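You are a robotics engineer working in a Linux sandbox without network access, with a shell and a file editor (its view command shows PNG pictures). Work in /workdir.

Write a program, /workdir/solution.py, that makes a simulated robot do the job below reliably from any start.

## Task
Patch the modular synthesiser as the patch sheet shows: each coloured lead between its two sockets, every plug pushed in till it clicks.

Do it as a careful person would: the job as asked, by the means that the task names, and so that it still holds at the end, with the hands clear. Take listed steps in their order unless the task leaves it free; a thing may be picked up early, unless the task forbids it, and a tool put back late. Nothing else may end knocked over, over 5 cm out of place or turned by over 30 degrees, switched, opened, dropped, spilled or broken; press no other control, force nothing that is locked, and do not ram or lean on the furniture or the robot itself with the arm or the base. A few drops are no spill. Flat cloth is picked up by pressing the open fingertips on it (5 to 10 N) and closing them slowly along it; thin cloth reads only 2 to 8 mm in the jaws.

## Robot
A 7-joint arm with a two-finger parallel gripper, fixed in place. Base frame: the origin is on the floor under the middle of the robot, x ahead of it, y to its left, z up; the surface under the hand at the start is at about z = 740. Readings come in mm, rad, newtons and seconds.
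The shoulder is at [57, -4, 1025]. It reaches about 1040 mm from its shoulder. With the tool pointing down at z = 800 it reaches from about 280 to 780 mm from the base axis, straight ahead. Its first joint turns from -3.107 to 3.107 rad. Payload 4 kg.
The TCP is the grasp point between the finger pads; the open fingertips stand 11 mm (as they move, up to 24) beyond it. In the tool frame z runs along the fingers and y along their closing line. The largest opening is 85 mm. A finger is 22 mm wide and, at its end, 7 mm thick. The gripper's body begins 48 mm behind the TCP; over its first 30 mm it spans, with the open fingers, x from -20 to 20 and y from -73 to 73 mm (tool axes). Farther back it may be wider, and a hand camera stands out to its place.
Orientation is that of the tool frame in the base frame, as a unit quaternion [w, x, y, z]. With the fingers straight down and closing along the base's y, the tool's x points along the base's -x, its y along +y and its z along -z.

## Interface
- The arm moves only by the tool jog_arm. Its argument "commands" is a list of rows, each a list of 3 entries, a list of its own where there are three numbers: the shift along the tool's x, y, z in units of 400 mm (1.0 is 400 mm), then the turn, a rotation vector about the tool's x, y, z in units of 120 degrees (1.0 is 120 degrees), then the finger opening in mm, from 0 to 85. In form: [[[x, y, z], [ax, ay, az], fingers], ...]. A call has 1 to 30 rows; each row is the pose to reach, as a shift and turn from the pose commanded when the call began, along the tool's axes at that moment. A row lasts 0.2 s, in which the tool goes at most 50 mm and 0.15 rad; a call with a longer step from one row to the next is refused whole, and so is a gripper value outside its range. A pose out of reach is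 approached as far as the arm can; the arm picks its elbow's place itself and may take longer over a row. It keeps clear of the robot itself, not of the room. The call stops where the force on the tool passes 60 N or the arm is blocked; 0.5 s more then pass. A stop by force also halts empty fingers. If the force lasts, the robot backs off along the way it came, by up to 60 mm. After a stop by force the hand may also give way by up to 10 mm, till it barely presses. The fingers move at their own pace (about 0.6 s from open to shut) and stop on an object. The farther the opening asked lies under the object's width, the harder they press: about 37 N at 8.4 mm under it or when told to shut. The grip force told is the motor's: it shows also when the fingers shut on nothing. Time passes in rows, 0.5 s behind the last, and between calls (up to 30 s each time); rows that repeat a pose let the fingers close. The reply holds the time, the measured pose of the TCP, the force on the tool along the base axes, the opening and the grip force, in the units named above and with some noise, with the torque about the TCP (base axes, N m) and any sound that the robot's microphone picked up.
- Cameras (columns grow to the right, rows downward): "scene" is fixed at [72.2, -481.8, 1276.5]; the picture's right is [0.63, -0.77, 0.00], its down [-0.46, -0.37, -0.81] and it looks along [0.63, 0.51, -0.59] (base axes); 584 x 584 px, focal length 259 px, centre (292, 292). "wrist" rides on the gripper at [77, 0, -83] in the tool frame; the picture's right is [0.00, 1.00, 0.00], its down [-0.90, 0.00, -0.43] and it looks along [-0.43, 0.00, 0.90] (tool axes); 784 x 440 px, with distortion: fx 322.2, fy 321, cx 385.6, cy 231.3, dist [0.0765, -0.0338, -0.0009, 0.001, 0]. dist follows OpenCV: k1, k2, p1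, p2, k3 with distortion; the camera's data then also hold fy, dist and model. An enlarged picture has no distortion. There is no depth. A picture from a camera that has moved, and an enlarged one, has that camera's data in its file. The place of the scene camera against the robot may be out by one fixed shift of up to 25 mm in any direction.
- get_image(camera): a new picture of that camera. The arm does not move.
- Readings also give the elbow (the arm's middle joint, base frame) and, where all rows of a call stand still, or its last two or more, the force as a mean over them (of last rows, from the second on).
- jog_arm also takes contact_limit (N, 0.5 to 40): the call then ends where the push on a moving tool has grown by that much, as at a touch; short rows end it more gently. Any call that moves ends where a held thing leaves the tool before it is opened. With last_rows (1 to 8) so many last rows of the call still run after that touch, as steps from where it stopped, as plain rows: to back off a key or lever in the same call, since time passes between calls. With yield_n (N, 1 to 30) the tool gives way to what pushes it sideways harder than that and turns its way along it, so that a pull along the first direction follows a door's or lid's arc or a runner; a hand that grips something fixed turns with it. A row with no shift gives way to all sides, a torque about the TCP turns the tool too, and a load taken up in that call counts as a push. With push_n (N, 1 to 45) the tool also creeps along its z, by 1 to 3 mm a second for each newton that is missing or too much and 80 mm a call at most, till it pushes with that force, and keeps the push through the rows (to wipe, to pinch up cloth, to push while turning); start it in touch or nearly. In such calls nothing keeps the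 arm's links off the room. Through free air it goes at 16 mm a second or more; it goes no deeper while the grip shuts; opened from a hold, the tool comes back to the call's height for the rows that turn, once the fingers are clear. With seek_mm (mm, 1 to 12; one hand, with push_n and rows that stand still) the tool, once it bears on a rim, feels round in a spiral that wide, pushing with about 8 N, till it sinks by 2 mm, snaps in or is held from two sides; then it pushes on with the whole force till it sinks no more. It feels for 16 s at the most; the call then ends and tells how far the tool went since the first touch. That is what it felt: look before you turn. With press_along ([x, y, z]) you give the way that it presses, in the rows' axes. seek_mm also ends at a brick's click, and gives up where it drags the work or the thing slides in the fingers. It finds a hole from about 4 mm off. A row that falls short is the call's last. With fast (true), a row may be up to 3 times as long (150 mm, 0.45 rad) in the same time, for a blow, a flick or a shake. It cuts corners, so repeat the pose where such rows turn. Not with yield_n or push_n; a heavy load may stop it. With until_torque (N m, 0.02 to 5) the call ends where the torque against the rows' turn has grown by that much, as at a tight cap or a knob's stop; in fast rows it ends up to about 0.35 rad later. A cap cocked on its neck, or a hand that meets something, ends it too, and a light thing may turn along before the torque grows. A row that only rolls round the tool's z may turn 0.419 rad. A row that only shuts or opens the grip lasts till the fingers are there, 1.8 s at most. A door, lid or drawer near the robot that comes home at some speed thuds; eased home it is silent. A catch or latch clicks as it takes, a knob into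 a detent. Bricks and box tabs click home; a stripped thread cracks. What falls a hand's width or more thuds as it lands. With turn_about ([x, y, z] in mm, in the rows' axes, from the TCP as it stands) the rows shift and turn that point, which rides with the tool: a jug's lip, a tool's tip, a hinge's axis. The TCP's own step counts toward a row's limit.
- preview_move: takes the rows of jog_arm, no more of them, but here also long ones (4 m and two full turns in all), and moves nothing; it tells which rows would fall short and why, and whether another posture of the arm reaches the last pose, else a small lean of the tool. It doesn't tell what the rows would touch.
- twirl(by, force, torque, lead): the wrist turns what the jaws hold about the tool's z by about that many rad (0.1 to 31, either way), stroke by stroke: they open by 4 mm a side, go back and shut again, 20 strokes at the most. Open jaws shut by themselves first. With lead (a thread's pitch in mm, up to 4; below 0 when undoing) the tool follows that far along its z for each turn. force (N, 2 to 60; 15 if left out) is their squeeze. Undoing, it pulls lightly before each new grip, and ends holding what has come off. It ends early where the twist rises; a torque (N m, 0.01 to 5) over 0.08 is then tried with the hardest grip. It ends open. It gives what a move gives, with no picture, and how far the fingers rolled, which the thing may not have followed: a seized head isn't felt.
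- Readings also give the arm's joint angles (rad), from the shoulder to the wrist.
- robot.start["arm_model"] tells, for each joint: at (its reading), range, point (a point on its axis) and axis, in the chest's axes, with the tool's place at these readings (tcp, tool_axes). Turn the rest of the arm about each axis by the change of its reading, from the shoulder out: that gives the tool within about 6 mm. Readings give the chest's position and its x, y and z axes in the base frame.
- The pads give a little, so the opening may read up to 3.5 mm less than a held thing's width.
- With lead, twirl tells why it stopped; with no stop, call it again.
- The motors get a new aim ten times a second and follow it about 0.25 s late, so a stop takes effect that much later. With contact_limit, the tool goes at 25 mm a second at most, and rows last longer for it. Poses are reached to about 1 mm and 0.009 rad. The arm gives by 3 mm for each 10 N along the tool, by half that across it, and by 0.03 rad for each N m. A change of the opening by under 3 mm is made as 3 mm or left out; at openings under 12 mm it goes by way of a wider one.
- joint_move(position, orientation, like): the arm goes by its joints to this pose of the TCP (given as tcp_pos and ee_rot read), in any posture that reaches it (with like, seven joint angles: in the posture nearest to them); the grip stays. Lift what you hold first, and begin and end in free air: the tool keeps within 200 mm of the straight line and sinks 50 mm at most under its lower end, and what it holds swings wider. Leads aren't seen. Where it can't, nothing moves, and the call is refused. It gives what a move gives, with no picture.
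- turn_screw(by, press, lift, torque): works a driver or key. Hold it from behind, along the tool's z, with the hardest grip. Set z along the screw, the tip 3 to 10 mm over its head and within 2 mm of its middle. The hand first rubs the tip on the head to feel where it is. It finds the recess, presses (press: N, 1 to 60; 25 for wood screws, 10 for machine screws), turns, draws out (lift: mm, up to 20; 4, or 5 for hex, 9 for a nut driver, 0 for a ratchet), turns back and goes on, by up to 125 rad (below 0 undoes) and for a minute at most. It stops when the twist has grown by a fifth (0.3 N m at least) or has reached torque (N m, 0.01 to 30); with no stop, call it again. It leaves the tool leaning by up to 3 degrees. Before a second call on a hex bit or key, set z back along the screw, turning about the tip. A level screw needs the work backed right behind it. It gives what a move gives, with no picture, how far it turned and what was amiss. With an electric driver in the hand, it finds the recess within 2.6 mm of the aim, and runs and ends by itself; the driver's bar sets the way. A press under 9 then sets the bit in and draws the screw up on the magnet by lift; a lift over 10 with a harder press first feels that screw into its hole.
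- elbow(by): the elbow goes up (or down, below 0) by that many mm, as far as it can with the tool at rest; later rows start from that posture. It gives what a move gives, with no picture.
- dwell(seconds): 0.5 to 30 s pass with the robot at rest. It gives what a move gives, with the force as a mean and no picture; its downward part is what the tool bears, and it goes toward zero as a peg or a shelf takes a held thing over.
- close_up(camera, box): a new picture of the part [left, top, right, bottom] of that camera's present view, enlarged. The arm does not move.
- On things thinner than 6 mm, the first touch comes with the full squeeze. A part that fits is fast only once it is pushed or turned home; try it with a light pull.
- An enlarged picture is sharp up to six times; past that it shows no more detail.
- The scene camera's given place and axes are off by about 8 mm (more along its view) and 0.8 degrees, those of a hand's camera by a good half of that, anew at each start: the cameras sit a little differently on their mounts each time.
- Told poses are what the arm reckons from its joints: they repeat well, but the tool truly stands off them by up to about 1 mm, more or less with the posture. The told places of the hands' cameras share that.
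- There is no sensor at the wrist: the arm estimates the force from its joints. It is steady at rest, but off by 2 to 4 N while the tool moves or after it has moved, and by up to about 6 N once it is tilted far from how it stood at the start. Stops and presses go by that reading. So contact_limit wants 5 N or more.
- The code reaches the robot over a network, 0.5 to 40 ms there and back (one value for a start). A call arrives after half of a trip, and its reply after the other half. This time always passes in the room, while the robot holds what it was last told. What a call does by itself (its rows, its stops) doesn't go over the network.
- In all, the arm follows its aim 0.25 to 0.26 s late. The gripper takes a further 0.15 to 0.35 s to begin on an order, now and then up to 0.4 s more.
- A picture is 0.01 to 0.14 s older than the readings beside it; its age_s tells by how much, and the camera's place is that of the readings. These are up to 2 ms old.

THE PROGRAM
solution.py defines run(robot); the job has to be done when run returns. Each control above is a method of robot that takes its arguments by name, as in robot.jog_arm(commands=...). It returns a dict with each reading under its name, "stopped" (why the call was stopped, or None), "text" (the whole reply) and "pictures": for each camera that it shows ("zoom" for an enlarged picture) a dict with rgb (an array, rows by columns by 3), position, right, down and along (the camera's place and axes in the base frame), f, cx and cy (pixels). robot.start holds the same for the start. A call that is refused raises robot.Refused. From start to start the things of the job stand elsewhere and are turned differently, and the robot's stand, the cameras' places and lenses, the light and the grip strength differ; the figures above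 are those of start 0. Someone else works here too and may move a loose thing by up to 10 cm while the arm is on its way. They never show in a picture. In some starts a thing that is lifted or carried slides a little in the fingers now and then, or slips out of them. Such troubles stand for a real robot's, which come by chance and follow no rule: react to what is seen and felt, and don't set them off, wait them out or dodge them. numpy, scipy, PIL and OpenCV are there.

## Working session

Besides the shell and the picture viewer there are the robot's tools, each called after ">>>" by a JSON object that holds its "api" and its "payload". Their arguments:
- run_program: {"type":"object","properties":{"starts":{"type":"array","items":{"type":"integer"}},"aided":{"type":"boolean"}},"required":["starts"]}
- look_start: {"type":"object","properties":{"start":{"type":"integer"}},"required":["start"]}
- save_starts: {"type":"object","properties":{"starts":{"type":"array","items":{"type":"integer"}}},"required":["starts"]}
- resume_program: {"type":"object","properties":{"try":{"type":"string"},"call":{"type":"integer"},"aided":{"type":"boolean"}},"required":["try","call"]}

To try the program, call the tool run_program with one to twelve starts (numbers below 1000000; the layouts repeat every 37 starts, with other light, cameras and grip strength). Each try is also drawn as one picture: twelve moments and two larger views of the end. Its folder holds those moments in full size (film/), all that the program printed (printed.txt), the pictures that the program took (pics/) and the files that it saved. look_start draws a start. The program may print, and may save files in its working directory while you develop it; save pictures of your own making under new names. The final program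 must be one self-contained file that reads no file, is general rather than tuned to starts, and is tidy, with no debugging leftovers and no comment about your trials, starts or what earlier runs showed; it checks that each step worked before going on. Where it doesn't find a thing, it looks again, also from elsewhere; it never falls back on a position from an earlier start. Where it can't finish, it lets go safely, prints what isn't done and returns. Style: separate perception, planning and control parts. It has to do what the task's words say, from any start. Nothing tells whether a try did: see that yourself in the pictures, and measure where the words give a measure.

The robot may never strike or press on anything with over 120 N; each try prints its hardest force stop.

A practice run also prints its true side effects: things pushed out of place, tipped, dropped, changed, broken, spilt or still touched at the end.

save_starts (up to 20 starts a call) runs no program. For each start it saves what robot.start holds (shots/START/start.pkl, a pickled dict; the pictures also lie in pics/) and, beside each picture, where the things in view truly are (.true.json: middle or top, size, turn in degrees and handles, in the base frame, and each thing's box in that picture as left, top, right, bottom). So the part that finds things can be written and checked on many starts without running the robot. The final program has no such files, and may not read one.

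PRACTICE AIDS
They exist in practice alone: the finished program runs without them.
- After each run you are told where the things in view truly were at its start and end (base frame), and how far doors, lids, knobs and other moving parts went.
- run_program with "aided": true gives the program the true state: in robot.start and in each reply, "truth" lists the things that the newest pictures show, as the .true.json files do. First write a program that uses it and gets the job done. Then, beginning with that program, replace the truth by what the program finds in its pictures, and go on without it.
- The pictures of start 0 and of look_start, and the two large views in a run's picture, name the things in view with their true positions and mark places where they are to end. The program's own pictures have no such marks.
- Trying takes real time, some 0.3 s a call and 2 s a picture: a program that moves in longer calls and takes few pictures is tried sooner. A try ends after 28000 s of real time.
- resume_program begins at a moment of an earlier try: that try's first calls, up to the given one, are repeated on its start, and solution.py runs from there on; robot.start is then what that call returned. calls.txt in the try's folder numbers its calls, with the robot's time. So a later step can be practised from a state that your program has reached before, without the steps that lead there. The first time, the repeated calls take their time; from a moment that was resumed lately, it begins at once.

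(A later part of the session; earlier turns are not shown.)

View /workdir/dev/o.png

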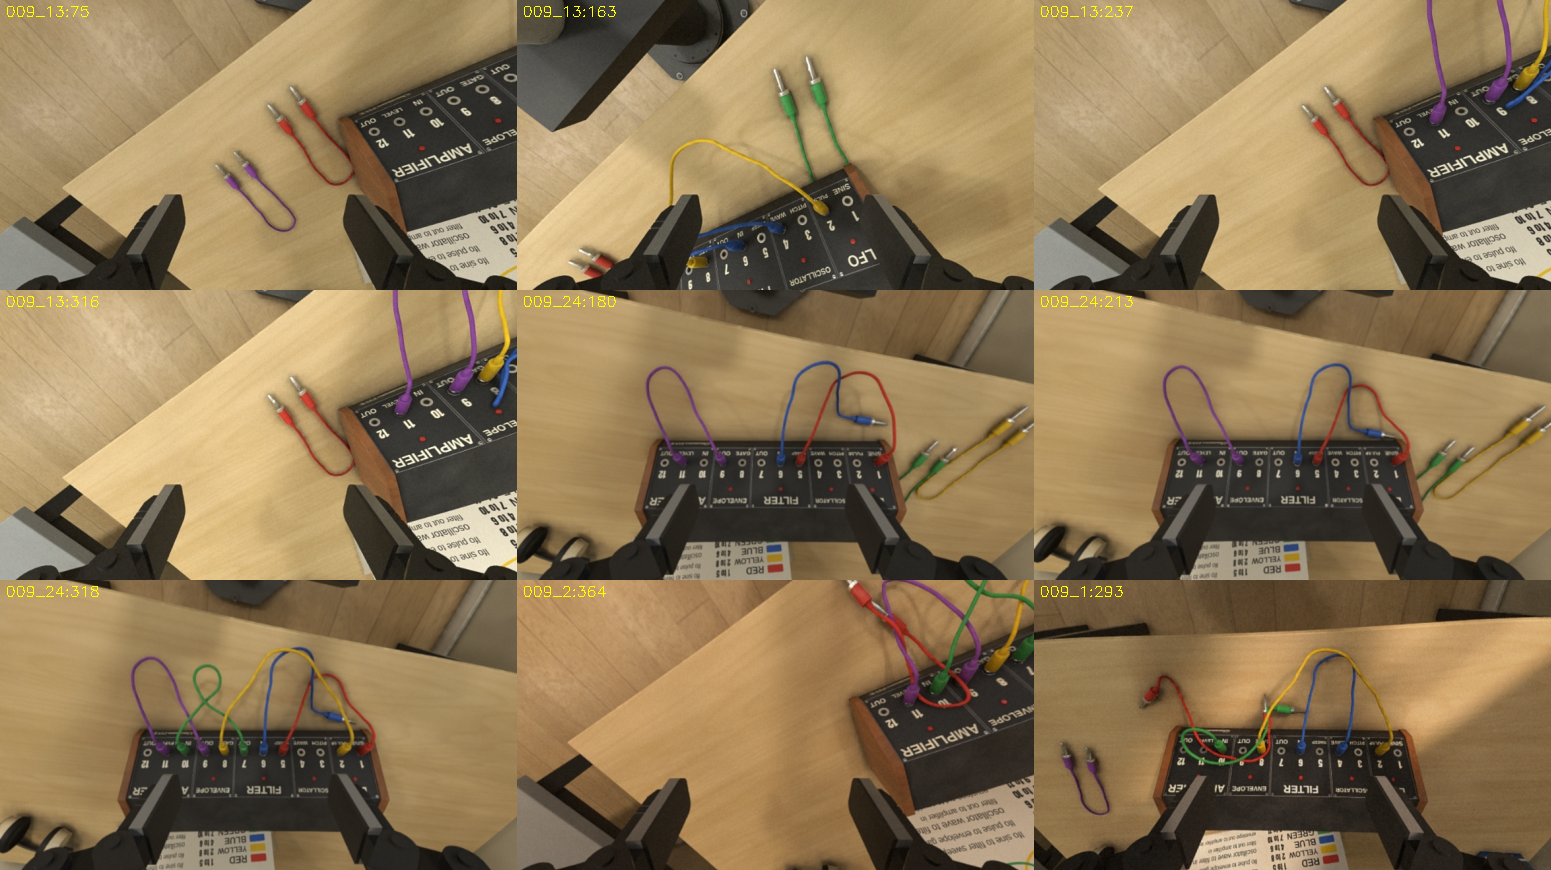

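```bash
cd /workdir/dev; wc -l src/*.py dbg.py lib.py; cat src/00_head.py src/10_view.py src/40_scene.py
```

```text
  216 src/00_head.py
  133 src/10_view.py
  141 src/20_panel.py
   56 src/30_sheet.py
   72 src/34_desk.py
  186 src/35_plugs.py
   57 src/40_scene.py
  183 src/50_kin.py
  147 src/55_paths.py
  159 src/60_choice.py
   99 src/70_arm.py
  352 src/80_job.py
   54 dbg.py
   38 lib.py
 1893 total
"""Patch a modular synthesiser as its patch sheet shows.

The hand camera is calibrated on the front panel, the sheet is read, and the
leads are fitted one by one.  A lead is lifted by one plug, its free plug is
laid down on a clear part of the desk, and both plugs are then pushed home.

The file has four parts: geometry, perception, planning and control.
Lengths are in mm, forces in N, and angles in degrees unless named otherwise.
"""
import functools
import itertools
import math
from dataclasses import dataclass, replace

import cv2
import numpy as np
from scipy.optimize import least_squares
from scipy.spatial.transform import Rotation

# =============================================================================
# Geometry: the shapes of the things, and frames
# =============================================================================

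UP = np.array([0.0, 0.0, 1.0])
NOMINAL_DESK_Z = 740.0

# The front panel, in panel axes: along the socket row, up the slope, outward.
SOCKET_COUNT = 12
SOCKET_PITCH = 36.0
SOCKET_HEIGHT = 57.0
PANEL_SLOPE = 55.0
MODULE_EDGES = (-216.0, -144.0, -72.0, 36.0, 108.0, 216.0)
MODULES = tuple(zip(MODULE_EDGES, MODULE_EDGES[1:]))
RINGS = np.array([[(i - 5.5) * SOCKET_PITCH, 0.0, 0.0] for i in range(SOCKET_COUNT)])
LAMPS = np.array([[(a + b) / 2, 49.8, 1.5] for a, b in MODULES])
SCREWS = np.array([[x, y, 0.6] for a, b in MODULES for x in (a + 5, b - 5) for y in (-28.1, 79.1)])

# The case, measured from the middle of the socket row.
CASE_HALF_WIDTH = 230.0
CASE_FRONT = 23.0
CASE_BACK = 146.0
CASE_HEIGHT = 128.0

# A plug, measured along its axis backward from the shoulder behind the pin.
PIN_LENGTH = 30.0
BODY_FRONT, BODY_BACK, BOOT_END = 6.2, 33.9, 44.0
BODY_RADIUS = 7.1
PLUG_WIDTH = 15.0
AXIS_HEIGHT = 7.3
GRIP_POINT = 21.0
CORD_LENGTH = {"red": 350.0, "yellow": 410.0, "blue": 350.0, "green": 350.0, "purple": 350.0}

# The hand, in tool axes.
CAMERA_PLACE = np.array([77.0, 0.0, -83.0])
CAMERA_LEAN = 25.6
FINGER_TIP = 23.5
FINGER_HALF_WIDTH = 11.0
FINGER_THICKNESS = 13.5


def unit(vector):
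    return np.asarray(vector, float) / np.linalg.norm(vector)


def heading(azimuth):
    """The level unit vector with that azimuth."""
    angle = math.radians(azimuth)
    return np.array([math.cos(angle), math.sin(angle), 0.0])


def direction(azimuth, pitch):
    """The unit vector with that azimuth that rises by pitch."""
    angle = math.radians(pitch)
    return heading(azimuth) * math.cos(angle) + UP * math.sin(angle)


def azimuth_of(vector):
    return math.degrees(math.atan2(vector[1], vector[0]))


def wrap(angle):
    return (angle + 180.0) % 360.0 - 180.0


def turn_matrix(rotation_vector):
    return cv2.Rodrigues(np.asarray(rotation_vector, float))[0]


def turn_vector(matrix):
    return Rotation.from_matrix(matrix).as_rotvec()


@dataclass(frozen=True)
class Pose:
    """A pose of the tool.

    The hand camera looks toward the azimuth, the fingers tilt from straight
    down toward it, and lean to its left.
    """
    place: np.ndarray
    azimuth: float
    tilt: float = 0.0
    lean: float = 0.0

    @property
    def axes(self):
        left = heading(self.azimuth + 90)
        fingers = direction(self.azimuth, self.tilt - 90)
        upright = np.column_stack([np.cross(left, fingers), left, fingers])
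        return turn_matrix(heading(self.azimuth) * math.radians(self.lean)) @ upright

    @staticmethod
    def from_axes(place, axes):
        back = np.cross(axes[:, 1], UP)
        lean = math.degrees(math.asin(axes[2, 1]))
        tilt = math.degrees(math.asin(np.clip(axes[:, 2] @ unit(back), -1, 1)))
        return Pose(np.asarray(place, float), azimuth_of(back), tilt, lean)

    def shifted(self, shift):
        return replace(self, place=self.place + shift)

    def at_height(self, z):
        return self.shifted(UP * (z - self.place[2]))

    def turned_near(self, azimuth):
        """The same pose, its azimuth written as near as can be to the given one."""
        return replace(self, azimuth=azimuth + wrap(self.azimuth - azimuth))

    def blend(self, other, share):
        mix = lambda a, b: a + (b - a) * share
        return Pose(mix(self.place, other.place), mix(self.azimuth, other.azimuth),
                    mix(self.tilt, other.tilt), mix(self.lean, other.lean))

    def to_base(self, points):
        return self.place + np.asarray(points) @ self.axes.T

    def to_tool(self, points):
        return (np.asarray(points) - self.place) @ self.axes


@dataclass(frozen=True)
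class Synth:
    """Where the synthesiser stands: the middle of its socket row, and the
    azimuth in which one looks at its panel."""
    origin: np.ndarray
    azimuth: float

    @property
    def desk_z(self):
        return self.origin[2] - SOCKET_HEIGHT

    @property
    def panel_axes(self):
        along, slope = heading(self.azimuth - 90), direction(self.azimuth, PANEL_SLOPE)
        return np.column_stack([along, slope, np.cross(along, slope)])

    @property
    def inward(self):
        return -self.panel_axes[:, 2]

    @property
    def desk_axes(self):
        return np.column_stack([heading(self.azimuth - 90), -heading(self.azimuth), UP])

    def on_panel(self, points):
        return self.origin + np.asarray(points) @ self.panel_axes.T

    def socket(self, number):
        return self.on_panel(RINGS[number - 1])

    def plug_at(self, number, colour, gap=0.0):
        """A plug in line with that socket, its shoulder so far from home."""
        return Plug(colour, self.socket(number) - self.inward * (GRIP_POINT + gap), self.inward)

    def on_desk(self, points):
        """Base coordinates of (to the right, in front of the sockets, over the desk)."""
        return self.origin - UP * SOCKET_HEIGHT + np.asarray(points) @ self.desk_axes.T

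    def desk_coordinates(self, points):
        return (np.asarray(points) - self.origin + UP * SOCKET_HEIGHT) @ self.desk_axes

    def case_distance(self, points):
        """How far the points are outside the case (a lower bound near its edges)."""
        right, front, height = np.moveaxis(self.desk_coordinates(points), -1, 0)
        cheek = np.where(np.abs(right) > MODULE_EDGES[-1] - 3, 4.0, 0.0)
        panel = (np.asarray(points) - self.origin) @ self.panel_axes[:, 2] - cheek
        return np.maximum.reduce([np.abs(right) - CASE_HALF_WIDTH, front - CASE_FRONT,
                                  -front - CASE_BACK, height - CASE_HEIGHT, panel])


@dataclass(frozen=True)
class Plug:
    """A plug: the place of its grip point, and the way that its pin points."""
    colour: str
    place: np.ndarray
    axis: np.ndarray

    @property
    def azimuth(self):
        return azimuth_of(self.axis)

    @property
    def pitch(self):
        return math.degrees(math.asin(np.clip(self.axis[2], -1, 1)))

    def point(self, behind_shoulder):
        """Points on the axis, so far behind the shoulder."""
        return self.place + np.multiply.outer(GRIP_POINT - np.asarray(behind_shoulder), self.axis)

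    def in_tool(self, pose):
        return Plug(self.colour, pose.to_tool(self.place), self.axis @ pose.axes)

    def in_base(self, pose):
        return Plug(self.colour, pose.to_base(self.place), pose.axes @ self.axis)


# =============================================================================
# Perception: pictures and colours
# =============================================================================

# Colours as (log red/green, log blue/green), measured from the desk's wood.
LEAD_CHROMA = {"red": (0.88, 0.08), "yellow": (0.07, -1.0), "blue": (-0.55, 0.87),
               "green": (-0.85, -0.30), "purple": (0.40, 0.95)}
GREY_CHROMA = (-0.13, 0.27)
USUAL_WOOD_CHROMA = (0.20, -0.36)


def chroma_of(rgb):
    logs = np.log(rgb.astype(np.float32) + 8)
    return np.stack([logs[..., 0] - logs[..., 1], logs[..., 2] - logs[..., 1]], axis=-1)


def blur(image, sigma):
    return cv2.GaussianBlur(image, (0, 0), sigma)


def disc(radius):
    return cv2.getStructuringElement(cv2.MORPH_ELLIPSE, (2 * radius + 1, 2 * radius + 1))


def peaks(response, radius, floor, most):
    """The (column, row) of the strongest local maxima."""
    rows, columns = np.nonzero((response >= cv2.dilate(response, disc(radius))) & (response > floor))
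    order = np.argsort(-response[rows, columns])[:most]
    return np.column_stack([columns[order], rows[order]])


class Calibration:
    """What is learnt about the hand camera: its mounting error and colour cast."""

    def __init__(self):
        self.mount = np.zeros(6)
        self.wood = np.array(USUAL_WOOD_CHROMA, np.float32)

    def learn_wood(self, views, synth):
        right, front = np.meshgrid(np.arange(-300, 301, 6.0), np.arange(40, 141, 6.0))
        points = synth.on_desk(np.stack([right, front, 0 * right], axis=-1))
        samples = np.vstack([view.sample(view.rgb, points)[view.shows(points)] for view in views])
        samples = samples[samples.mean(axis=1) > 60]
        if len(samples) > 200:
            self.wood = np.median(chroma_of(samples), axis=0)


class View:
    """A picture of the hand camera, with the geometry to measure in it."""

    def __init__(self, picture, calibration):
        self.rgb = np.ascontiguousarray(picture["rgb"])
        self.calibration = calibration
        self.told_place = np.array(picture["position"], float)
        u, _, vt = np.linalg.svd(np.column_stack([picture["right"], picture["down"], picture["along"]]))
        self.told_axes = u @ vt
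        self.focal = np.array([picture["f"], picture.get("fy", picture["f"])], float)
        self.centre = np.array([picture["cx"], picture["cy"]], float)
        self.distortion = np.array(picture.get("dist", np.zeros(5)), float)
        self.size = np.array(self.rgb.shape[1::-1])
        self._colour_maps = {}

    def frame(self, mount=None):
        mount = self.calibration.mount if mount is None else mount
        return self.told_place + self.told_axes @ mount[:3], self.told_axes @ turn_matrix(mount[3:])

    @property
    def place(self):
        return self.frame()[0]

    def project(self, points, mount=None):
        place, axes = self.frame(mount)
        local = (np.asarray(points) - place) @ axes
        depth = np.maximum(local[..., 2], 1e-3)
        x, y = local[..., 0] / depth, local[..., 1] / depth
        k1, k2, p1, p2, k3 = self.distortion
        r2 = np.minimum(x * x + y * y, 2.4)
        radial = 1 + r2 * (k1 + r2 * (k2 + r2 * k3))
        bent = np.stack([x * radial + 2 * p1 * x * y + p2 * (r2 + 2 * x * x),
                         y * radial + 2 * p2 * x * y + p1 * (r2 + 2 * y * y)], axis=-1)
        return np.clip(bent * self.focal + self.centre, -1e4, 1e4)

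    def rays(self, pixels):
        matrix = np.array([[self.focal[0], 0, self.centre[0]], [0, self.focal[1], self.centre[1]], [0, 0, 1]])
        flat = cv2.undistortPoints(np.asarray(pixels, float).reshape(-1, 1, 2), matrix, self.distortion)
        rays = np.column_stack([flat.reshape(-1, 2), np.ones(len(flat))]) @ self.frame()[1].T
        return rays / np.linalg.norm(rays, axis=1, keepdims=True)

    def at_height(self, pixels, z):
        """Where the pixels' rays meet the level z."""
        rays = self.rays(pixels)
        return self.place + rays * ((z - self.place[2]) / np.minimum(rays[:, 2], -1e-3))[:, None]

    def shows(self, points, border=2):
        pixels = self.project(points)
        return np.all((pixels >= border) & (pixels <= self.size - 1 - border), axis=-1)

    def mm_per_pixel(self, point):
        return np.linalg.norm(point - self.place) / self.focal[0]

    def sample(self, image, points):
        """The image's values at a grid of points in space; zero outside the picture."""
        pixels = self.project(points).astype(np.float32)
        return cv2.remap(image, pixels[..., 0], pixels[..., 1], cv2.INTER_LINEAR)

    def _map(self, name, make):
        key = (name, tuple(self.calibration.wood))
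        if key not in self._colour_maps:
            self._colour_maps[key] = make().astype(np.float32)
        return self._colour_maps[key]

    @property
    def grey(self):
        return self._map("grey", lambda: self.rgb.mean(axis=2))

    @property
    def chroma(self):
        return self._map("chroma", lambda: chroma_of(blur(self.rgb.astype(np.float32), 0.6)) - self.calibration.wood)

    def colour(self, name):
        """For each pixel, from 0 to 1, how far it has the colour of that lead."""
        def make():
            plain = np.array(GREY_CHROMA if name in ("blue", "purple") else (0.0, 0.0))
            span = np.array(LEAD_CHROMA[name]) - plain
            offset = (self.chroma - plain) / (span @ span)
            share, aside = offset @ span, np.abs(offset @ (-span[1], span[0]))
            return np.clip((share - 0.15) / 0.6, 0, 1) * np.clip((0.52 * share + 0.05 - aside) / 0.12, 0, 1)
        return self._map(name, make)

    def shade(self, name):
        """For each pixel, how dark it is in the channel in which that lead is darkest."""
        channel = np.argmin((LEAD_CHROMA[name][0] + USUAL_WOOD_CHROMA[0], 0, LEAD_CHROMA[name][1]))
        return self._map(("shade", channel), lambda: -np.log(blur(self.rgb[..., channel].astype(np.float32), 0.6) + 25))


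# =============================================================================
# Perception: the whole scene
# =============================================================================

@dataclass(frozen=True)
class Scene:
    """What a round of looks has shown."""
    synth: Synth
    edge: tuple
    seated: dict
    loose: dict
    maps: dict

    @staticmethod
    def seen_in(views, synth, edge=None):
        seated = {number: seated_plug(views, synth, number) for number in range(1, SOCKET_COUNT + 1)}
        seated = {number: plug for number, plug in seated.items() if plug}
        loose = {}
        for colour in LEAD_CHROMA:
            plugs = distinct_plugs([found for view in views for found in loose_plugs(view, synth, colour)])
            loose[colour] = plugs[:max(0, 2 - [plug[0] for plug in seated.values()].count(colour))]
        if edge is None:
            inside = [plug.place for plugs in loose.values() for plug in plugs]
            edge = front_edge(views, synth, np.array([synth.on_desk((0, 100, 0)), *inside]))
        return Scene(synth, edge, seated, loose, lead_maps(views, synth))

    def edge_margin(self, points):
        """How far the points lie inside the desk's front edge."""
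        return (self.edge[0] - np.asarray(points)) @ self.edge[1]

    def covered(self, points, colours):
        """For each point, how far leads of those colours lie there."""
        right, front, _ = self.synth.desk_coordinates(points).T
        rows = np.clip((front - DESK_FRONT[0]) / DESK_CELL + 0.5, 0, len(DESK_FRONT) - 1).astype(int)
        columns = np.clip((right - DESK_RIGHT[0]) / DESK_CELL + 0.5, 0, len(DESK_RIGHT) - 1).astype(int)
        return sum((self.maps[colour][rows, columns] for colour in colours), np.zeros(len(rows)))

    def plug_distance(self, points, ignored):
        """The least level distance from the points to the axis of a loose plug."""
        stations = np.linspace(-PIN_LENGTH, BOOT_END, 20)
        axes = [plug.point(stations) for plugs in self.loose.values() for plug in plugs
                if not any(plug is other for other in ignored)]
        if not axes:
            return math.inf
        return np.linalg.norm((np.vstack(axes)[:, None] - points)[..., :2], axis=-1).min()

    def lies_under(self, colour, other):
        """Whether the other lead crosses over this one, which then shows in two pieces there."""
        masks = [(self.maps[name] > 0.4).astype(np.uint8) for name in (colour, other)]
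        meetings = cv2.dilate(cv2.dilate(masks[0], disc(2)) & cv2.dilate(masks[1], disc(2)), disc(4))
        count, labels = cv2.connectedComponents(meetings)
        pieces = np.zeros(2)
        for label in range(1, count):
            pieces += [cv2.connectedComponents(mask * (labels == label))[0] for mask in masks]
        return pieces[0] > pieces[1]
```

```bash
cd /workdir/dev; cat src/50_kin.py src/55_paths.py
```

```text
# =============================================================================
# Planning: the arm
# =============================================================================

UPPER_ARM, FOREARM, HAND_LENGTH = 421.0, 314.4, 309.5
WRIST_NEAREST, WRIST_FARTHEST = 275.0, 722.0
MAST_PLACE, MAST_CLEARANCE = np.array([-58.0, 170.0]), 92.0
BACKGROUND_FRONT, BACKGROUND_HEIGHT = -250.0, 320.0
ROW_TURN = 8.0


def block_corners(xs, ys, zs):
    return list(itertools.product(xs, ys, zs))


@functools.lru_cache(maxsize=None)
def hand_outline(opening):
    """Points on the outside of the hand and wrist, in tool axes."""
    outer = opening / 2 + FINGER_THICKNESS
    knuckle = 62 + opening * 0.14
    rim = [(42 * math.cos(a), 42 * math.sin(a), z)
           for a in np.arange(0, 6.28, 0.785) for z in (-100, -160, -230, -300, -350)]
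    return np.array(
        block_corners((-11, 11), (-opening / 2 - 7, opening / 2 + 7), (FINGER_TIP,))
        + block_corners((-11, 11), (-outer, outer), (15, 0))
        + block_corners((-18, 18), (-outer - 14, outer + 14), (-15,))
        + block_corners((-20, 20), (-knuckle, -30, 0, 30, knuckle), (-50, -75))
        + block_corners((-53, -30), (-16, 16), (-80, -120))
        + [(x, y, z) for x, z in ((63, -94), (87, -80), (98, -103)) for y in (-14, 14)]
        + block_corners((40, 76), (-46, 0, 46), (-140, -165)) + rim, float)


class Kinematics:
    """A model of the arm and of the way its controller follows a path."""

    def __init__(self, start):
        model = start["arm_model"]
        chest, chest_axes = np.array(start["chest position"]), np.array(start["chest axes"]).T
        self.rest = np.array(model["at"])
        self.points = np.array(model["point"]) @ chest_axes.T + chest
        self.joint_axes = np.array([unit(chest_axes @ axis) for axis in model["axis"]])
        self.tool_place = chest_axes @ model["tcp"] + chest
        u, _, vt = np.linalg.svd(chest_axes @ np.array(model["tool_axes"]).T)
        self.tool_axes = u @ vt
        self.shoulder = np.array([*self.points[0, :2], self.points[1, 2]])
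        self.limits = np.array(model["range"]) + (0.05, -0.05)
        self.limits[3, 0] = 0.25

    def forward(self, joints):
        """The tool's place and axes, the Jacobian (per metre), and a point of each joint."""
        turn, shift = np.eye(3), np.zeros(3)
        points, axes = np.empty((7, 3)), np.empty((7, 3))
        for i, (point, axis) in enumerate(zip(self.points, self.joint_axes)):
            points[i], axes[i] = turn @ point + shift, turn @ axis
            turn = turn @ turn_matrix(axis * (joints[i] - self.rest[i]))
            shift = points[i] - turn @ point
        place = turn @ self.tool_place + shift
        return place, turn @ self.tool_axes, np.vstack([np.cross(axes, place - points).T / 1000, axes.T]), points

    def step(self, joints, pose):
        """The joints after a short move to the pose, or None where it falls short."""
        target_axes = pose.axes
        for _ in range(8):
            place, axes, jacobian, points = self.forward(joints)
            error = np.concatenate([(pose.place - place) / 1000, cv2.Rodrigues(target_axes @ axes.T)[0].ravel()])
            if np.linalg.norm(error[:3]) < 0.001 and np.linalg.norm(error[3:]) < 0.005:
                return joints if self.clear_of_itself(points, place) else None
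            change = self._damped(jacobian, error)
            allowed = np.clip(joints + change, *self.limits.T) - joints
            stuck = np.abs(allowed - change) > 1e-9
            if stuck.any():
                change = allowed
                change[~stuck] = self._damped(jacobian[:, ~stuck], error - jacobian[:, stuck] @ allowed[stuck])
            joints = np.clip(joints + np.clip(change, -0.25, 0.25), *self.limits.T)
        return None

    @staticmethod
    def _damped(jacobian, error):
        return jacobian.T @ np.linalg.solve(jacobian @ jacobian.T + 1e-4 * np.eye(6), error)

    def clear_of_itself(self, points, tool_place):
        shares = np.linspace(0, 1, 7)[:, None]
        links = np.vstack([a + (b - a) * shares for a, b in ((points[1], points[3]), (points[3], points[5]))])
        hand = points[5] + (tool_place - points[5]) * shares
        return (np.linalg.norm(np.vstack([links, hand])[:, :2] - MAST_PLACE, axis=1).min() > MAST_CLEARANCE
                and np.linalg.norm((hand - self.shoulder)[:, :2], axis=1).min() > 150
                and points[3, 2] > NOMINAL_DESK_Z + 280)

    def follow(self, joints, poses):
        """The joints at the end of a row of nearby poses, or None."""
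        for pose in poses:
            joints = self.step(joints, pose)
            if joints is None:
                return None
        return joints

    def upright(self, bearing, roll):
        """A pose high over the desk with the elbow up and the fingers down, and its joint angles."""
        joints = np.radians([bearing, 12, 0, 88, 0, 80, roll])
        return Pose.from_axes(*self.forward(joints)[:2]), joints

    def postures(self, pose):
        """The joint angles in which the arm reaches the pose from upright, turning its wrist either way."""
        bearing = self.bearing(pose.place)
        turn = wrap(pose.azimuth - bearing)
        found = []
        for roll in (turn + 180, turn - 180):
            if abs(roll) < 240 and not self.overreach(pose):
                start, joints = self.upright(bearing, np.clip(roll, -150, 150))
                found.append(self.follow(joints, resampled([start, pose.turned_near(start.azimuth)], 60)))
        return [joints for joints in found if joints is not None]

    def bearing(self, point):
        return azimuth_of(point - self.shoulder)

    def overreach(self, pose):
        """Positive where the pose is too far out for the arm, negative where too near, else zero."""
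        fingers = pose.axes[:, 2]
        wrist = pose.place - fingers * HAND_LENGTH - self.shoulder
        span = np.linalg.norm(wrist)
        if span > WRIST_FARTHEST:
            return 1
        if span < WRIST_NEAREST or np.linalg.norm(wrist[:2]) < 170:
            return -1
        droop = math.acos((span ** 2 + FOREARM ** 2 - UPPER_ARM ** 2) / (2 * span * FOREARM))
        forearm = direction(azimuth_of(wrist), math.degrees(math.asin(wrist[2] / span) - droop))
        return int(forearm @ fingers < math.cos(self.limits[5, 1] - 0.04))

    def leaning_out(self, pose):
        """The pose with the fingers pointing outward, the more the farther it is from the shoulder."""
        angle = np.interp(np.linalg.norm((pose.place - self.shoulder)[:2]), (330, 630), (0, 32))
        turn = math.radians(pose.azimuth - self.bearing(pose.place))
        return replace(pose, tilt=angle * math.cos(turn), lean=-angle * math.sin(turn))

    def within_reach(self, pose):
        """The pose, moved level toward or away from the shoulder until it is in reach."""
        outward = heading(self.bearing(pose.place))
        side = self.overreach(pose)
        if not side:
            return pose
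        short, enough = 0.0, 8.0
        while enough < 400 and self.overreach(pose.shifted(-side * enough * outward)) == side:
            short, enough = enough, enough * 1.5
        for _ in range(5):
            middle = (short + enough) / 2
            if self.overreach(pose.shifted(-side * middle * outward)) == side:
                short = middle
            else:
                enough = middle
        return pose.shifted(-side * enough * outward)


def clears_things(pose, opening, synth, margin=3.0):
    """Whether the hand keeps clear of the desk, the case and the things behind it."""
    points = pose.to_base(hand_outline(opening))
    _, front, height = synth.desk_coordinates(points).T
    return (synth.case_distance(points).min() > margin and height.min() > min(margin, 0) - 0.5
            and np.all((front > BACKGROUND_FRONT) | (height > BACKGROUND_HEIGHT)))


def row_count(first, second, stride):
    turn = np.linalg.norm([second.azimuth - first.azimuth, second.tilt - first.tilt, second.lean - first.lean])
    return max(np.linalg.norm(second.place - first.place) / stride, turn / ROW_TURN)


def resampled(corners, stride):
    """Evenly spaced poses through the corners, without the first one."""
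    marks = np.cumsum([0] + [row_count(a, b, stride) + 1e-6 for a, b in zip(corners, corners[1:])])
    poses = []
    for mark in np.linspace(0, marks[-1], math.ceil(marks[-1]) + 1)[1:]:
        i = min(np.searchsorted(marks, mark), len(corners) - 1)
        poses.append(corners[i - 1].blend(corners[i], (mark - marks[i - 1]) / (marks[i] - marks[i - 1])))
    return poses


def smoothed(start, poses, length):
    """A running mean over the poses; one as long as a hanging plug's swing keeps it still."""
    table = np.array([[*p.place, p.azimuth, p.tilt, p.lean]
                      for p in [start] * (length - 1) + poses + poses[-1:] * (length - 1)])
    means = np.lib.stride_tricks.sliding_window_view(table, length, axis=0).mean(axis=-1)
    return [Pose(row[:3], *row[3:]) for row in means]




# =============================================================================
# Planning: poses and paths
# =============================================================================

GRASP_OPENING = 24.0
LOOK_HEIGHTS = (70.0, 30.0)
TRAVEL_HEIGHT = 215.0
CARRY_HEIGHT = 150.0
STANDOFF = PIN_LENGTH + 32.0

# A free plug hangs so far behind the held one, and its tip so much lower than the cord is long.
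HANG_BEHIND, HANG_EXTRA = 75.0, 35.0
LANE_FRONT = 100.0


def viewpoint(target, azimuth, tilt, distance):
    """The pose in which the camera has the target in the middle of its picture."""
    pose = Pose(np.zeros(3), azimuth, tilt)
    return pose.shifted(target - direction(azimuth, tilt + CAMERA_LEAN - 95) * distance - pose.to_base(CAMERA_PLACE))


def reachable_viewpoint(kinematics, desk_z, target, azimuth, tilt, distance):
    """A pose near that viewpoint that the arm reaches, and its postures."""
    changes = grid((0, -12, 12, -25, 25, -45), (0, -10, 10, -20))
    for more_azimuth, more_tilt in sorted(changes, key=lambda change: np.abs(change).sum()):
        pose = viewpoint(target, azimuth + more_azimuth, tilt + more_tilt, distance)
        pose = kinematics.within_reach(pose.at_height(max(pose.place[2], desk_z + TRAVEL_HEIGHT)))
        postures = kinematics.postures(pose)
        if postures:
            return pose, postures
    return None, []


def grasp_pose(plug, tilt, flipped, desk_z):
    """The pose with the fingertips astride a plug on the desk.

    The camera is on the cord's side (flipped: on the pin's), and the fingers tilt away from it.
    """
    pose = Pose(np.zeros(3), plug.azimuth + 180 * flipped, tilt + (-plug.pitch if flipped else plug.pitch))
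    lowest = max(desk_z + 1.3, plug.place[2] - 8)
    tips = plug.point(17.5) * (1, 1, 0) + UP * (lowest + FINGER_HALF_WIDTH * abs(math.sin(math.radians(pose.tilt))))
    return pose.shifted(tips - pose.to_base((0, 0, FINGER_TIP)))


def holding(grip, goal):
    """The pose that brings a plug, held as the grip says in tool axes, to the goal."""
    x, _, z = grip.axis
    if x < 0:
        pose = Pose(np.zeros(3), goal.azimuth, math.degrees(math.atan2(z, -x)) + goal.pitch)
    else:
        pose = Pose(np.zeros(3), goal.azimuth + 180, math.degrees(math.atan2(-z, x)) - goal.pitch)
    return pose.shifted(goal.place - pose.to_base(grip.place))


def overhead(kinematics, pose, desk_z):
    """A pose above that one, from which the arm may go elsewhere by its joints."""
    return kinematics.within_reach(kinematics.leaning_out(pose.at_height(desk_z + TRAVEL_HEIGHT)))


def descent(kinematics, grasp):
    """The poses from which a plug is looked at on the way down to it."""
    return [kinematics.within_reach(grasp.shifted(UP * height)) for height in LOOK_HEIGHTS]


@dataclass(frozen=True)
class Move:
    """One plug's way to a socket, or to a better place on the desk.

    With a park, the whole lead is lifted and its other plug, the twin, is laid down there.
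    """
    plug: Plug
    tilt: float
    flipped: bool
    goal: Plug
    socket: int = None
    twin: Plug = None
    park: np.ndarray = None
    turn: float = 0.0
    posture: np.ndarray = None

    def grasp(self, desk_z):
        return grasp_pose(self.plug, self.tilt, self.flipped, desk_z)

    def stages(self, scene, kinematics, start, grip):
        """The corners of the path from just over the grasp, in stages: (corners, whether the cord may catch)."""
        desk_z = scene.synth.desk_z
        end = holding(grip, self.goal).turned_near(start.azimuth + self.turn)
        if self.socket is None:
            height = desk_z + 60
            if scene.synth.case_distance(np.linspace(start.place, end.place, 12) * (1, 1, 0) + UP * desk_z).min() < 80:
                height = desk_z + CARRY_HEIGHT + FINGER_TIP
            return [([kinematics.within_reach(pose.at_height(height)) for pose in (start, end)] + [end], True)]
        height = desk_z + CARRY_HEIGHT + FINGER_TIP
        over_start = kinematics.within_reach(kinematics.leaning_out(start.at_height(height)))
        over_end = kinematics.within_reach(end.at_height(height))
        if self.park is None:
            return [([over_start, over_end, end], True)]

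        def aloft(spot, clearance):
            place = spot * (1, 1, 0) + heading(end.azimuth) * HANG_BEHIND
            place[2] = desk_z + clearance + CORD_LENGTH[self.plug.colour] + HANG_EXTRA + FINGER_TIP
            return kinematics.within_reach(kinematics.leaning_out(Pose(place, end.azimuth)))

        spots = hanging_route(scene, self.twin.point(BOOT_END), self.park)
        touch = aloft(self.park, -12)
        laying = [touch.blend(over_end, share).at_height(touch.place[2] + (height - touch.place[2]) * share ** 1.5)
                  for share in np.linspace(0, 1, 7)]
        return [([over_start, aloft(spots[0], 45)], True),
                ([aloft(spot, 45) for spot in spots[1:]], False), (laying, False), ([end], True)]


def hanging_route(scene, first, last):
    """The places over which a hanging plug goes, in front of the case rather than over it."""
    synth = scene.synth
    line = np.linspace(first, last, 30) * (1, 1, 0) + UP * synth.desk_z
    if synth.case_distance(line[5:]).min() > 45:
        return [first, last]
    right = synth.desk_coordinates(first)[0]
    return [first, synth.on_desk((np.clip(right, -CASE_HALF_WIDTH - 60, CASE_HALF_WIDTH + 60), LANE_FRONT, 0)), last]


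def fine_path(kinematics, start, corners, stride):
    """Evenly spaced poses from the start through the corners, all within reach."""
    return [kinematics.within_reach(pose) for pose in resampled([start, *corners], stride)]


def rehearsed(move, scene, kinematics):
    """The move with a posture and a way of turning in which the arm gets through it, or None."""
    synth = scene.synth
    grasp = move.grasp(synth.desk_z)
    grip = move.plug.in_tool(grasp)
    entry = overhead(kinematics, grasp, synth.desk_z)
    shortest = wrap(move.goal.azimuth - move.plug.azimuth)
    turns = [shortest] + ([shortest - math.copysign(360, shortest)] if move.socket else [])
    for turn, posture in itertools.product(turns, kinematics.postures(entry)):
        trial = replace(move, turn=turn, posture=posture)
        corners = [*descent(kinematics, grasp), grasp]
        corners += [pose for stage, _ in trial.stages(scene, kinematics, grasp, grip) for pose in stage]
        path = fine_path(kinematics, entry, corners, 40)
        if move.socket:
            path += resampled([path[-1], path[-1].shifted(synth.inward * STANDOFF)], 40)
        if (kinematics.follow(posture, path) is not None
                and all(clears_things(pose, PLUG_WIDTH, synth, 1.0) for pose in path)):
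            return trial
    return None
```

```bash
cd /workdir/dev; cat src/60_choice.py src/70_arm.py
```

```text
# =============================================================================
# Planning: which plug goes where next
# =============================================================================

INSERTING_TILTS = (18.0, 22.0, 14.0, 27.0)
PARK_SLACK = 120.0
SHIFTING_TILTS = (0.0, 14.0, -14.0, 26.0, -26.0, -38.0, 38.0)

# Places beside a plug, as (behind the shoulder, aside): under the fingers, and the room that a laid plug wants.
FINGER_PRINT = grid(np.arange(6, 37, 2), (-25, -22, -19, -16, -13, -10, 10, 13, 16, 19, 22, 25))
PLUG_ROOM = grid(np.arange(-40, 71, 4), np.arange(-36, 37, 4))


def beside(plug, pattern):
    return plug.point(pattern[:, 0]) + heading(plug.azimuth + 90) * pattern[:, 1:]


class Planner:
    """Chooses the next move in a scene. Costs are in no unit; 1 is a small drawback."""

    def __init__(self, scene, patch, kinematics, failures):
        self.scene, self.synth = scene, scene.synth
        self.patch = patch
        self.kinematics = kinematics
        self.failures = failures

    def free_sockets(self, colour):
        return [number for number in self.patch[colour] if number not in self.scene.seated]

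    def others(self, colour):
        return [other for other in LEAD_CHROMA if other != colour]

    def can_grasp(self, plug, tilt, flipped=False, margin=5.0):
        pose = grasp_pose(plug, tilt, flipped, self.synth.desk_z)
        above = pose.shifted(UP * LOOK_HEIGHTS[-1])
        return (not self.kinematics.overreach(pose) and not self.kinematics.overreach(above)
                and clears_things(pose, GRASP_OPENING, self.synth, margin))

    def can_insert(self, colour, number, tilt):
        plug = lying_plug(colour, np.zeros(3), 0, 0)
        grip = plug.in_tool(grasp_pose(plug, tilt, False, 0))
        return not any(self.kinematics.overreach(holding(grip, self.synth.plug_at(number, colour, gap)))
                       for gap in (-12, STANDOFF))

    def inserting_tilts(self, colour, number):
        return [tilt for tilt in INSERTING_TILTS if self.can_insert(colour, number, tilt)]

    def grasp_cost(self, plug):
        """For what lies under the fingers, and for earlier failures with this plug."""
        points = beside(plug, FINGER_PRINT)
        crowding = max(0.0, BODY_RADIUS + 1 - self.scene.plug_distance(points, [plug]))
        failures = sum(np.linalg.norm(place - plug.place) < 20 for place in self.failures)
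        return 0.5 * crowding + 30 * self.scene.covered(points, self.others(plug.colour)).mean() + 5 * failures

    def resting_cost(self, plug, number):
        """For a plug that is to be laid there and picked up again for that socket."""
        scene = self.scene
        ends = plug.point([-PIN_LENGTH, BOOT_END])
        edge, case = scene.edge_margin(ends).min(), self.synth.case_distance(ends).min()
        if edge < 30 or case < 35:
            return math.inf
        tilts = self.inserting_tilts(plug.colour, number)
        strays = [lying_plug(plug.colour, plug.place + shift, plug.azimuth + turn, self.synth.desk_z)
                  for shift, turn in zip(25 * np.array([heading(a) for a in (0, 90, 180, 270)]), (20, -20, -20, 20))]
        awkward = sum(not any(self.can_grasp(stray, tilt) for tilt in tilts) for stray in strays)
        neighbours = scene.plug_distance(plug.point([-20, 5, 30]), scene.loose[plug.colour])
        return (max(0.0, 75 - edge) / 10 + max(0.0, 65 - case) / 15 + 1.5 * awkward + max(0.0, 60 - neighbours) / 10
                + 40 * scene.covered(beside(plug, PLUG_ROOM), self.others(plug.colour)).mean())

    def parks(self, colour, first, second):
        """Places to lay the twin's tip while the first plug goes to its socket, with their costs and sides."""
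        synth, right = self.synth, RINGS[first - 1, 0]
        for side, short, front in grid((1, -1), (0, 35, 70), (75, 95, 115)):
            tip = synth.on_desk((right + side * (CORD_LENGTH[colour] - PARK_SLACK - short), front, 0))
            azimuth = synth.azimuth - side * (62 - short / 4)
            plug = lying_plug(colour, tip - heading(azimuth) * (PIN_LENGTH + GRIP_POINT), azimuth, synth.desk_z)
            crossing = side * (second - first) < 0
            cost = self.resting_cost(plug, second) + 3.0 * crossing + 0.5 * (side < 0) + short / 50
            if cost < math.inf:
                yield cost, side, synth.on_desk((right + side * (CORD_LENGTH[colour] - PARK_SLACK + 20 - short),
                                                 2 * front - 100, 0))

    def lead_cost(self, colour):
        """For lifting a lead from under others, and for burying loose leads under its loop."""
        waiting = [other for other in self.others(colour) if self.scene.loose[other]]
        first, second = RINGS[np.array(self.patch[colour]) - 1, 0]
        loop = self.synth.on_desk(grid(np.arange(first - 30, second + 31, 3), np.arange(30, 180, 3), (0,)))
        buried = min(self.scene.covered(loop, waiting).sum() / 40, 3.0)
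        return buried + 8.0 * sum(self.scene.lies_under(colour, other) for other in waiting)

    def inserting_moves(self, colour):
        """The moves of a plug of this lead straight to a socket, with their costs.

        A cord keeps its bend, so the twin is best laid on the side on which it lay before.
        """
        plugs, sockets = self.scene.loose[colour], self.free_sockets(colour)
        for first, second in zip(sockets, sockets[::-1]):
            parks = [(0.0, 0, None)]
            if first != second:
                parks = sorted(self.parks(colour, first, second), key=lambda park: park[0])[:6]
            goal = self.synth.plug_at(first, colour, STANDOFF)
            for plug, twin in zip(plugs, plugs[::-1]):
                tilts = [tilt for tilt in self.inserting_tilts(colour, first) if self.can_grasp(plug, tilt)]
                bend = (twin.place - plug.place) @ heading(plug.azimuth - 90)
                for (cost, side, park), (rank, tilt) in itertools.product(parks, enumerate(tilts[:2])):
                    cost += self.grasp_cost(plug) + 0.3 * rank + 4.0 * (side * bend < 0)
                    yield cost, Move(plug, tilt, False, goal, first, twin, park)

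    def shifting_moves(self, colour):
        """Short moves of a plug of this lead to where it can be picked up for a socket, with their costs."""
        sockets = self.free_sockets(colour)
        anchors = [self.synth.socket(number) for number in self.patch[colour] if number not in sockets]
        for plug in self.scene.loose[colour]:
            grasps = [(tilt, flipped) for tilt in SHIFTING_TILTS for flipped in (False, True)
                      if self.can_grasp(plug, tilt, flipped)]
            goals = []
            for distance, way, turn in grid((50, 100, 150, 220), np.arange(0, 360, 30), (0, -45, 45, -90, 90)):
                goal = lying_plug(colour, plug.place + heading(way) * distance, plug.azimuth + turn, self.synth.desk_z)
                if grasps and all(np.linalg.norm(goal.point(BOOT_END) - anchor) < CORD_LENGTH[colour] - 60
                                  for anchor in anchors) and self.can_grasp(goal, INSERTING_TILTS[1]):
                    goals.append((distance / 60 + abs(turn) / 45, goal))
            goals = [(cost + self.resting_cost(goal, sockets[0]), goal)
                     for cost, goal in sorted(goals, key=lambda goal: goal[0])[:70]]
            for cost, goal in sorted(goals, key=lambda goal: goal[0])[:5]:
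                usable = [grasp for grasp in grasps if cost < math.inf and self.can_grasp(goal, *grasp)]
                for rank, (tilt, flipped) in enumerate(usable[:3]):
                    yield 4 + cost + self.grasp_cost(plug) + 0.3 * rank, Move(plug, tilt, flipped, goal)

    def first_possible(self, moves):
        """The cheapest of the moves that the arm gets through, with its cost."""
        best = (math.inf, None)
        for cost, move in sorted(moves, key=lambda option: option[0])[:16]:
            if cost >= best[0]:
                break
            move = rehearsed(move, self.scene, self.kinematics)
            if move:
                twisting = 0.0 if move.park is not None else max(0.0, abs(move.turn) - 150) / 40
                best = min(best, (cost + twisting, move), key=lambda option: option[0])
        return best

    def next_move(self):
        """The best move, or None. A lead that is begun is finished first."""
        options = []
        for colour in self.patch:
            if not self.free_sockets(colour) or not self.scene.loose[colour]:
                continue
            begun = len(self.free_sockets(colour)) == 1
            cost, move = self.first_possible(self.inserting_moves(colour))
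            rank = (cost if move else 4.0) + (-12.0 if begun else self.lead_cost(colour))
            options.append((rank, colour, cost, move))
        for _, colour, cost, move in sorted(options, key=lambda option: option[0]):
            if cost > 9:
                cost, move = min((cost, move), self.first_possible(self.shifting_moves(colour)),
                                 key=lambda option: option[0])
            if move:
                return move
        return None
# =============================================================================
# Control: the arm
# =============================================================================

MOST_ROWS = 30
WIDE_OPEN = 85.0


class Setback(Exception):
    """A step did not work, and the job is taken up again from a new look."""


class Arm:
    """The robot's controls, in terms of poses."""

    def __init__(self, robot):
        self.robot = robot
        self.reading = robot.start
        self.opening = min(robot.start["width"], WIDE_OPEN)
        self.calibration = Calibration()
        self.kinematics = Kinematics(robot.start)

    @property
    def pose(self):
        w, x, y, z = self.reading["ee_rot"]
        return Pose.from_axes(self.reading["tcp_pos"], Rotation.from_quat([x, y, z, w]).as_matrix())

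    @property
    def joints(self):
        return np.array(self.reading["joint angles"])

    @property
    def width(self):
        return self.reading["width"]

    @property
    def holds_plug(self):
        return self.opening == 0 and PLUG_WIDTH - 3.0 < self.width < PLUG_WIDTH + 1.8

    def call(self, control, **arguments):
        try:
            return getattr(self.robot, control)(**arguments)
        except self.robot.Refused as refusal:
            raise Setback(f"{control} was refused: {refusal}") from refusal

    def jog(self, poses, **options):
        """One call through the poses; returns why it stopped, or None."""
        here = self.pose
        rows = [[(here.to_tool(pose.place) / 400).tolist(),
                 (turn_vector(here.axes.T @ pose.axes) / math.radians(120)).tolist(), self.opening]
                for pose in poses]
        self.reading = self.call("jog_arm", commands=rows, **options)
        return self.reading["stopped"]

    def follow(self, corners, stride=35.0, smoothing=2, **options):
        """Go through the corners, and raise a Setback where the last is not reached."""
        poses = fine_path(self.kinematics, self.pose.turned_near(corners[0].azimuth), corners, stride)
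        for part in np.array_split(np.arange(len(poses)), math.ceil(len(poses) / (MOST_ROWS - smoothing))):
            part = [poses[i] for i in part]
            rows = smoothed(self.pose.turned_near(part[0].azimuth), part, smoothing)
            stopped = self.jog(rows + rows[-1:], **options)
            if stopped or row_count(self.pose.turned_near(part[-1].azimuth), part[-1], 16) > 0.4:
                raise Setback(stopped or "the arm fell short of a pose")

    def creep(self, corners, limit):
        """Go slowly through the corners, stopping at a push of that size."""
        self.follow(corners, stride=25.0, smoothing=1, contact_limit=limit)

    def swing_to(self, pose, joints):
        """Go by the joints to the pose, in that posture."""
        x, y, z, w = Rotation.from_matrix(pose.axes).as_quat()
        self.reading = self.call("joint_move", position=pose.place.tolist(), orientation=[w, x, y, z],
                                 like=joints.tolist())
        if self.reading["stopped"]:
            raise Setback(self.reading["stopped"])

    def set_opening(self, opening):
        if opening != self.opening:
            self.opening = opening
            self.jog([self.pose] * 2)

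    def press(self, way, force):
        """Push the tool that way, feeling for a hole; returns whether a click was heard."""
        self.jog([self.pose] * 10, push_n=force, seek_mm=4, press_along=(way @ self.pose.axes).tolist())
        sounds = " ".join(line for line in self.reading["text"].splitlines() if line.startswith("heard"))
        return "snap" in sounds or "click" in sounds

    def view(self):
        return View(self.call("get_image", camera="wrist")["pictures"]["wrist"], self.calibration)

    def close_view(self, point, zoom):
        """An enlarged picture about that point."""
        start = View(self.robot.start["pictures"]["wrist"], self.calibration)
        at_start = Pose.from_axes(self.kinematics.tool_place, self.kinematics.tool_axes)
        pixel = start.project(at_start.to_base(self.pose.to_tool(point)))
        half = start.size / (2 * zoom)
        middle = np.clip(pixel, half, start.size - half)
        box = [int(round(value)) for value in (*(middle - half), *(middle + half))]
        return View(self.call("close_up", camera="wrist", box=box)["pictures"]["zoom"], self.calibration)
```

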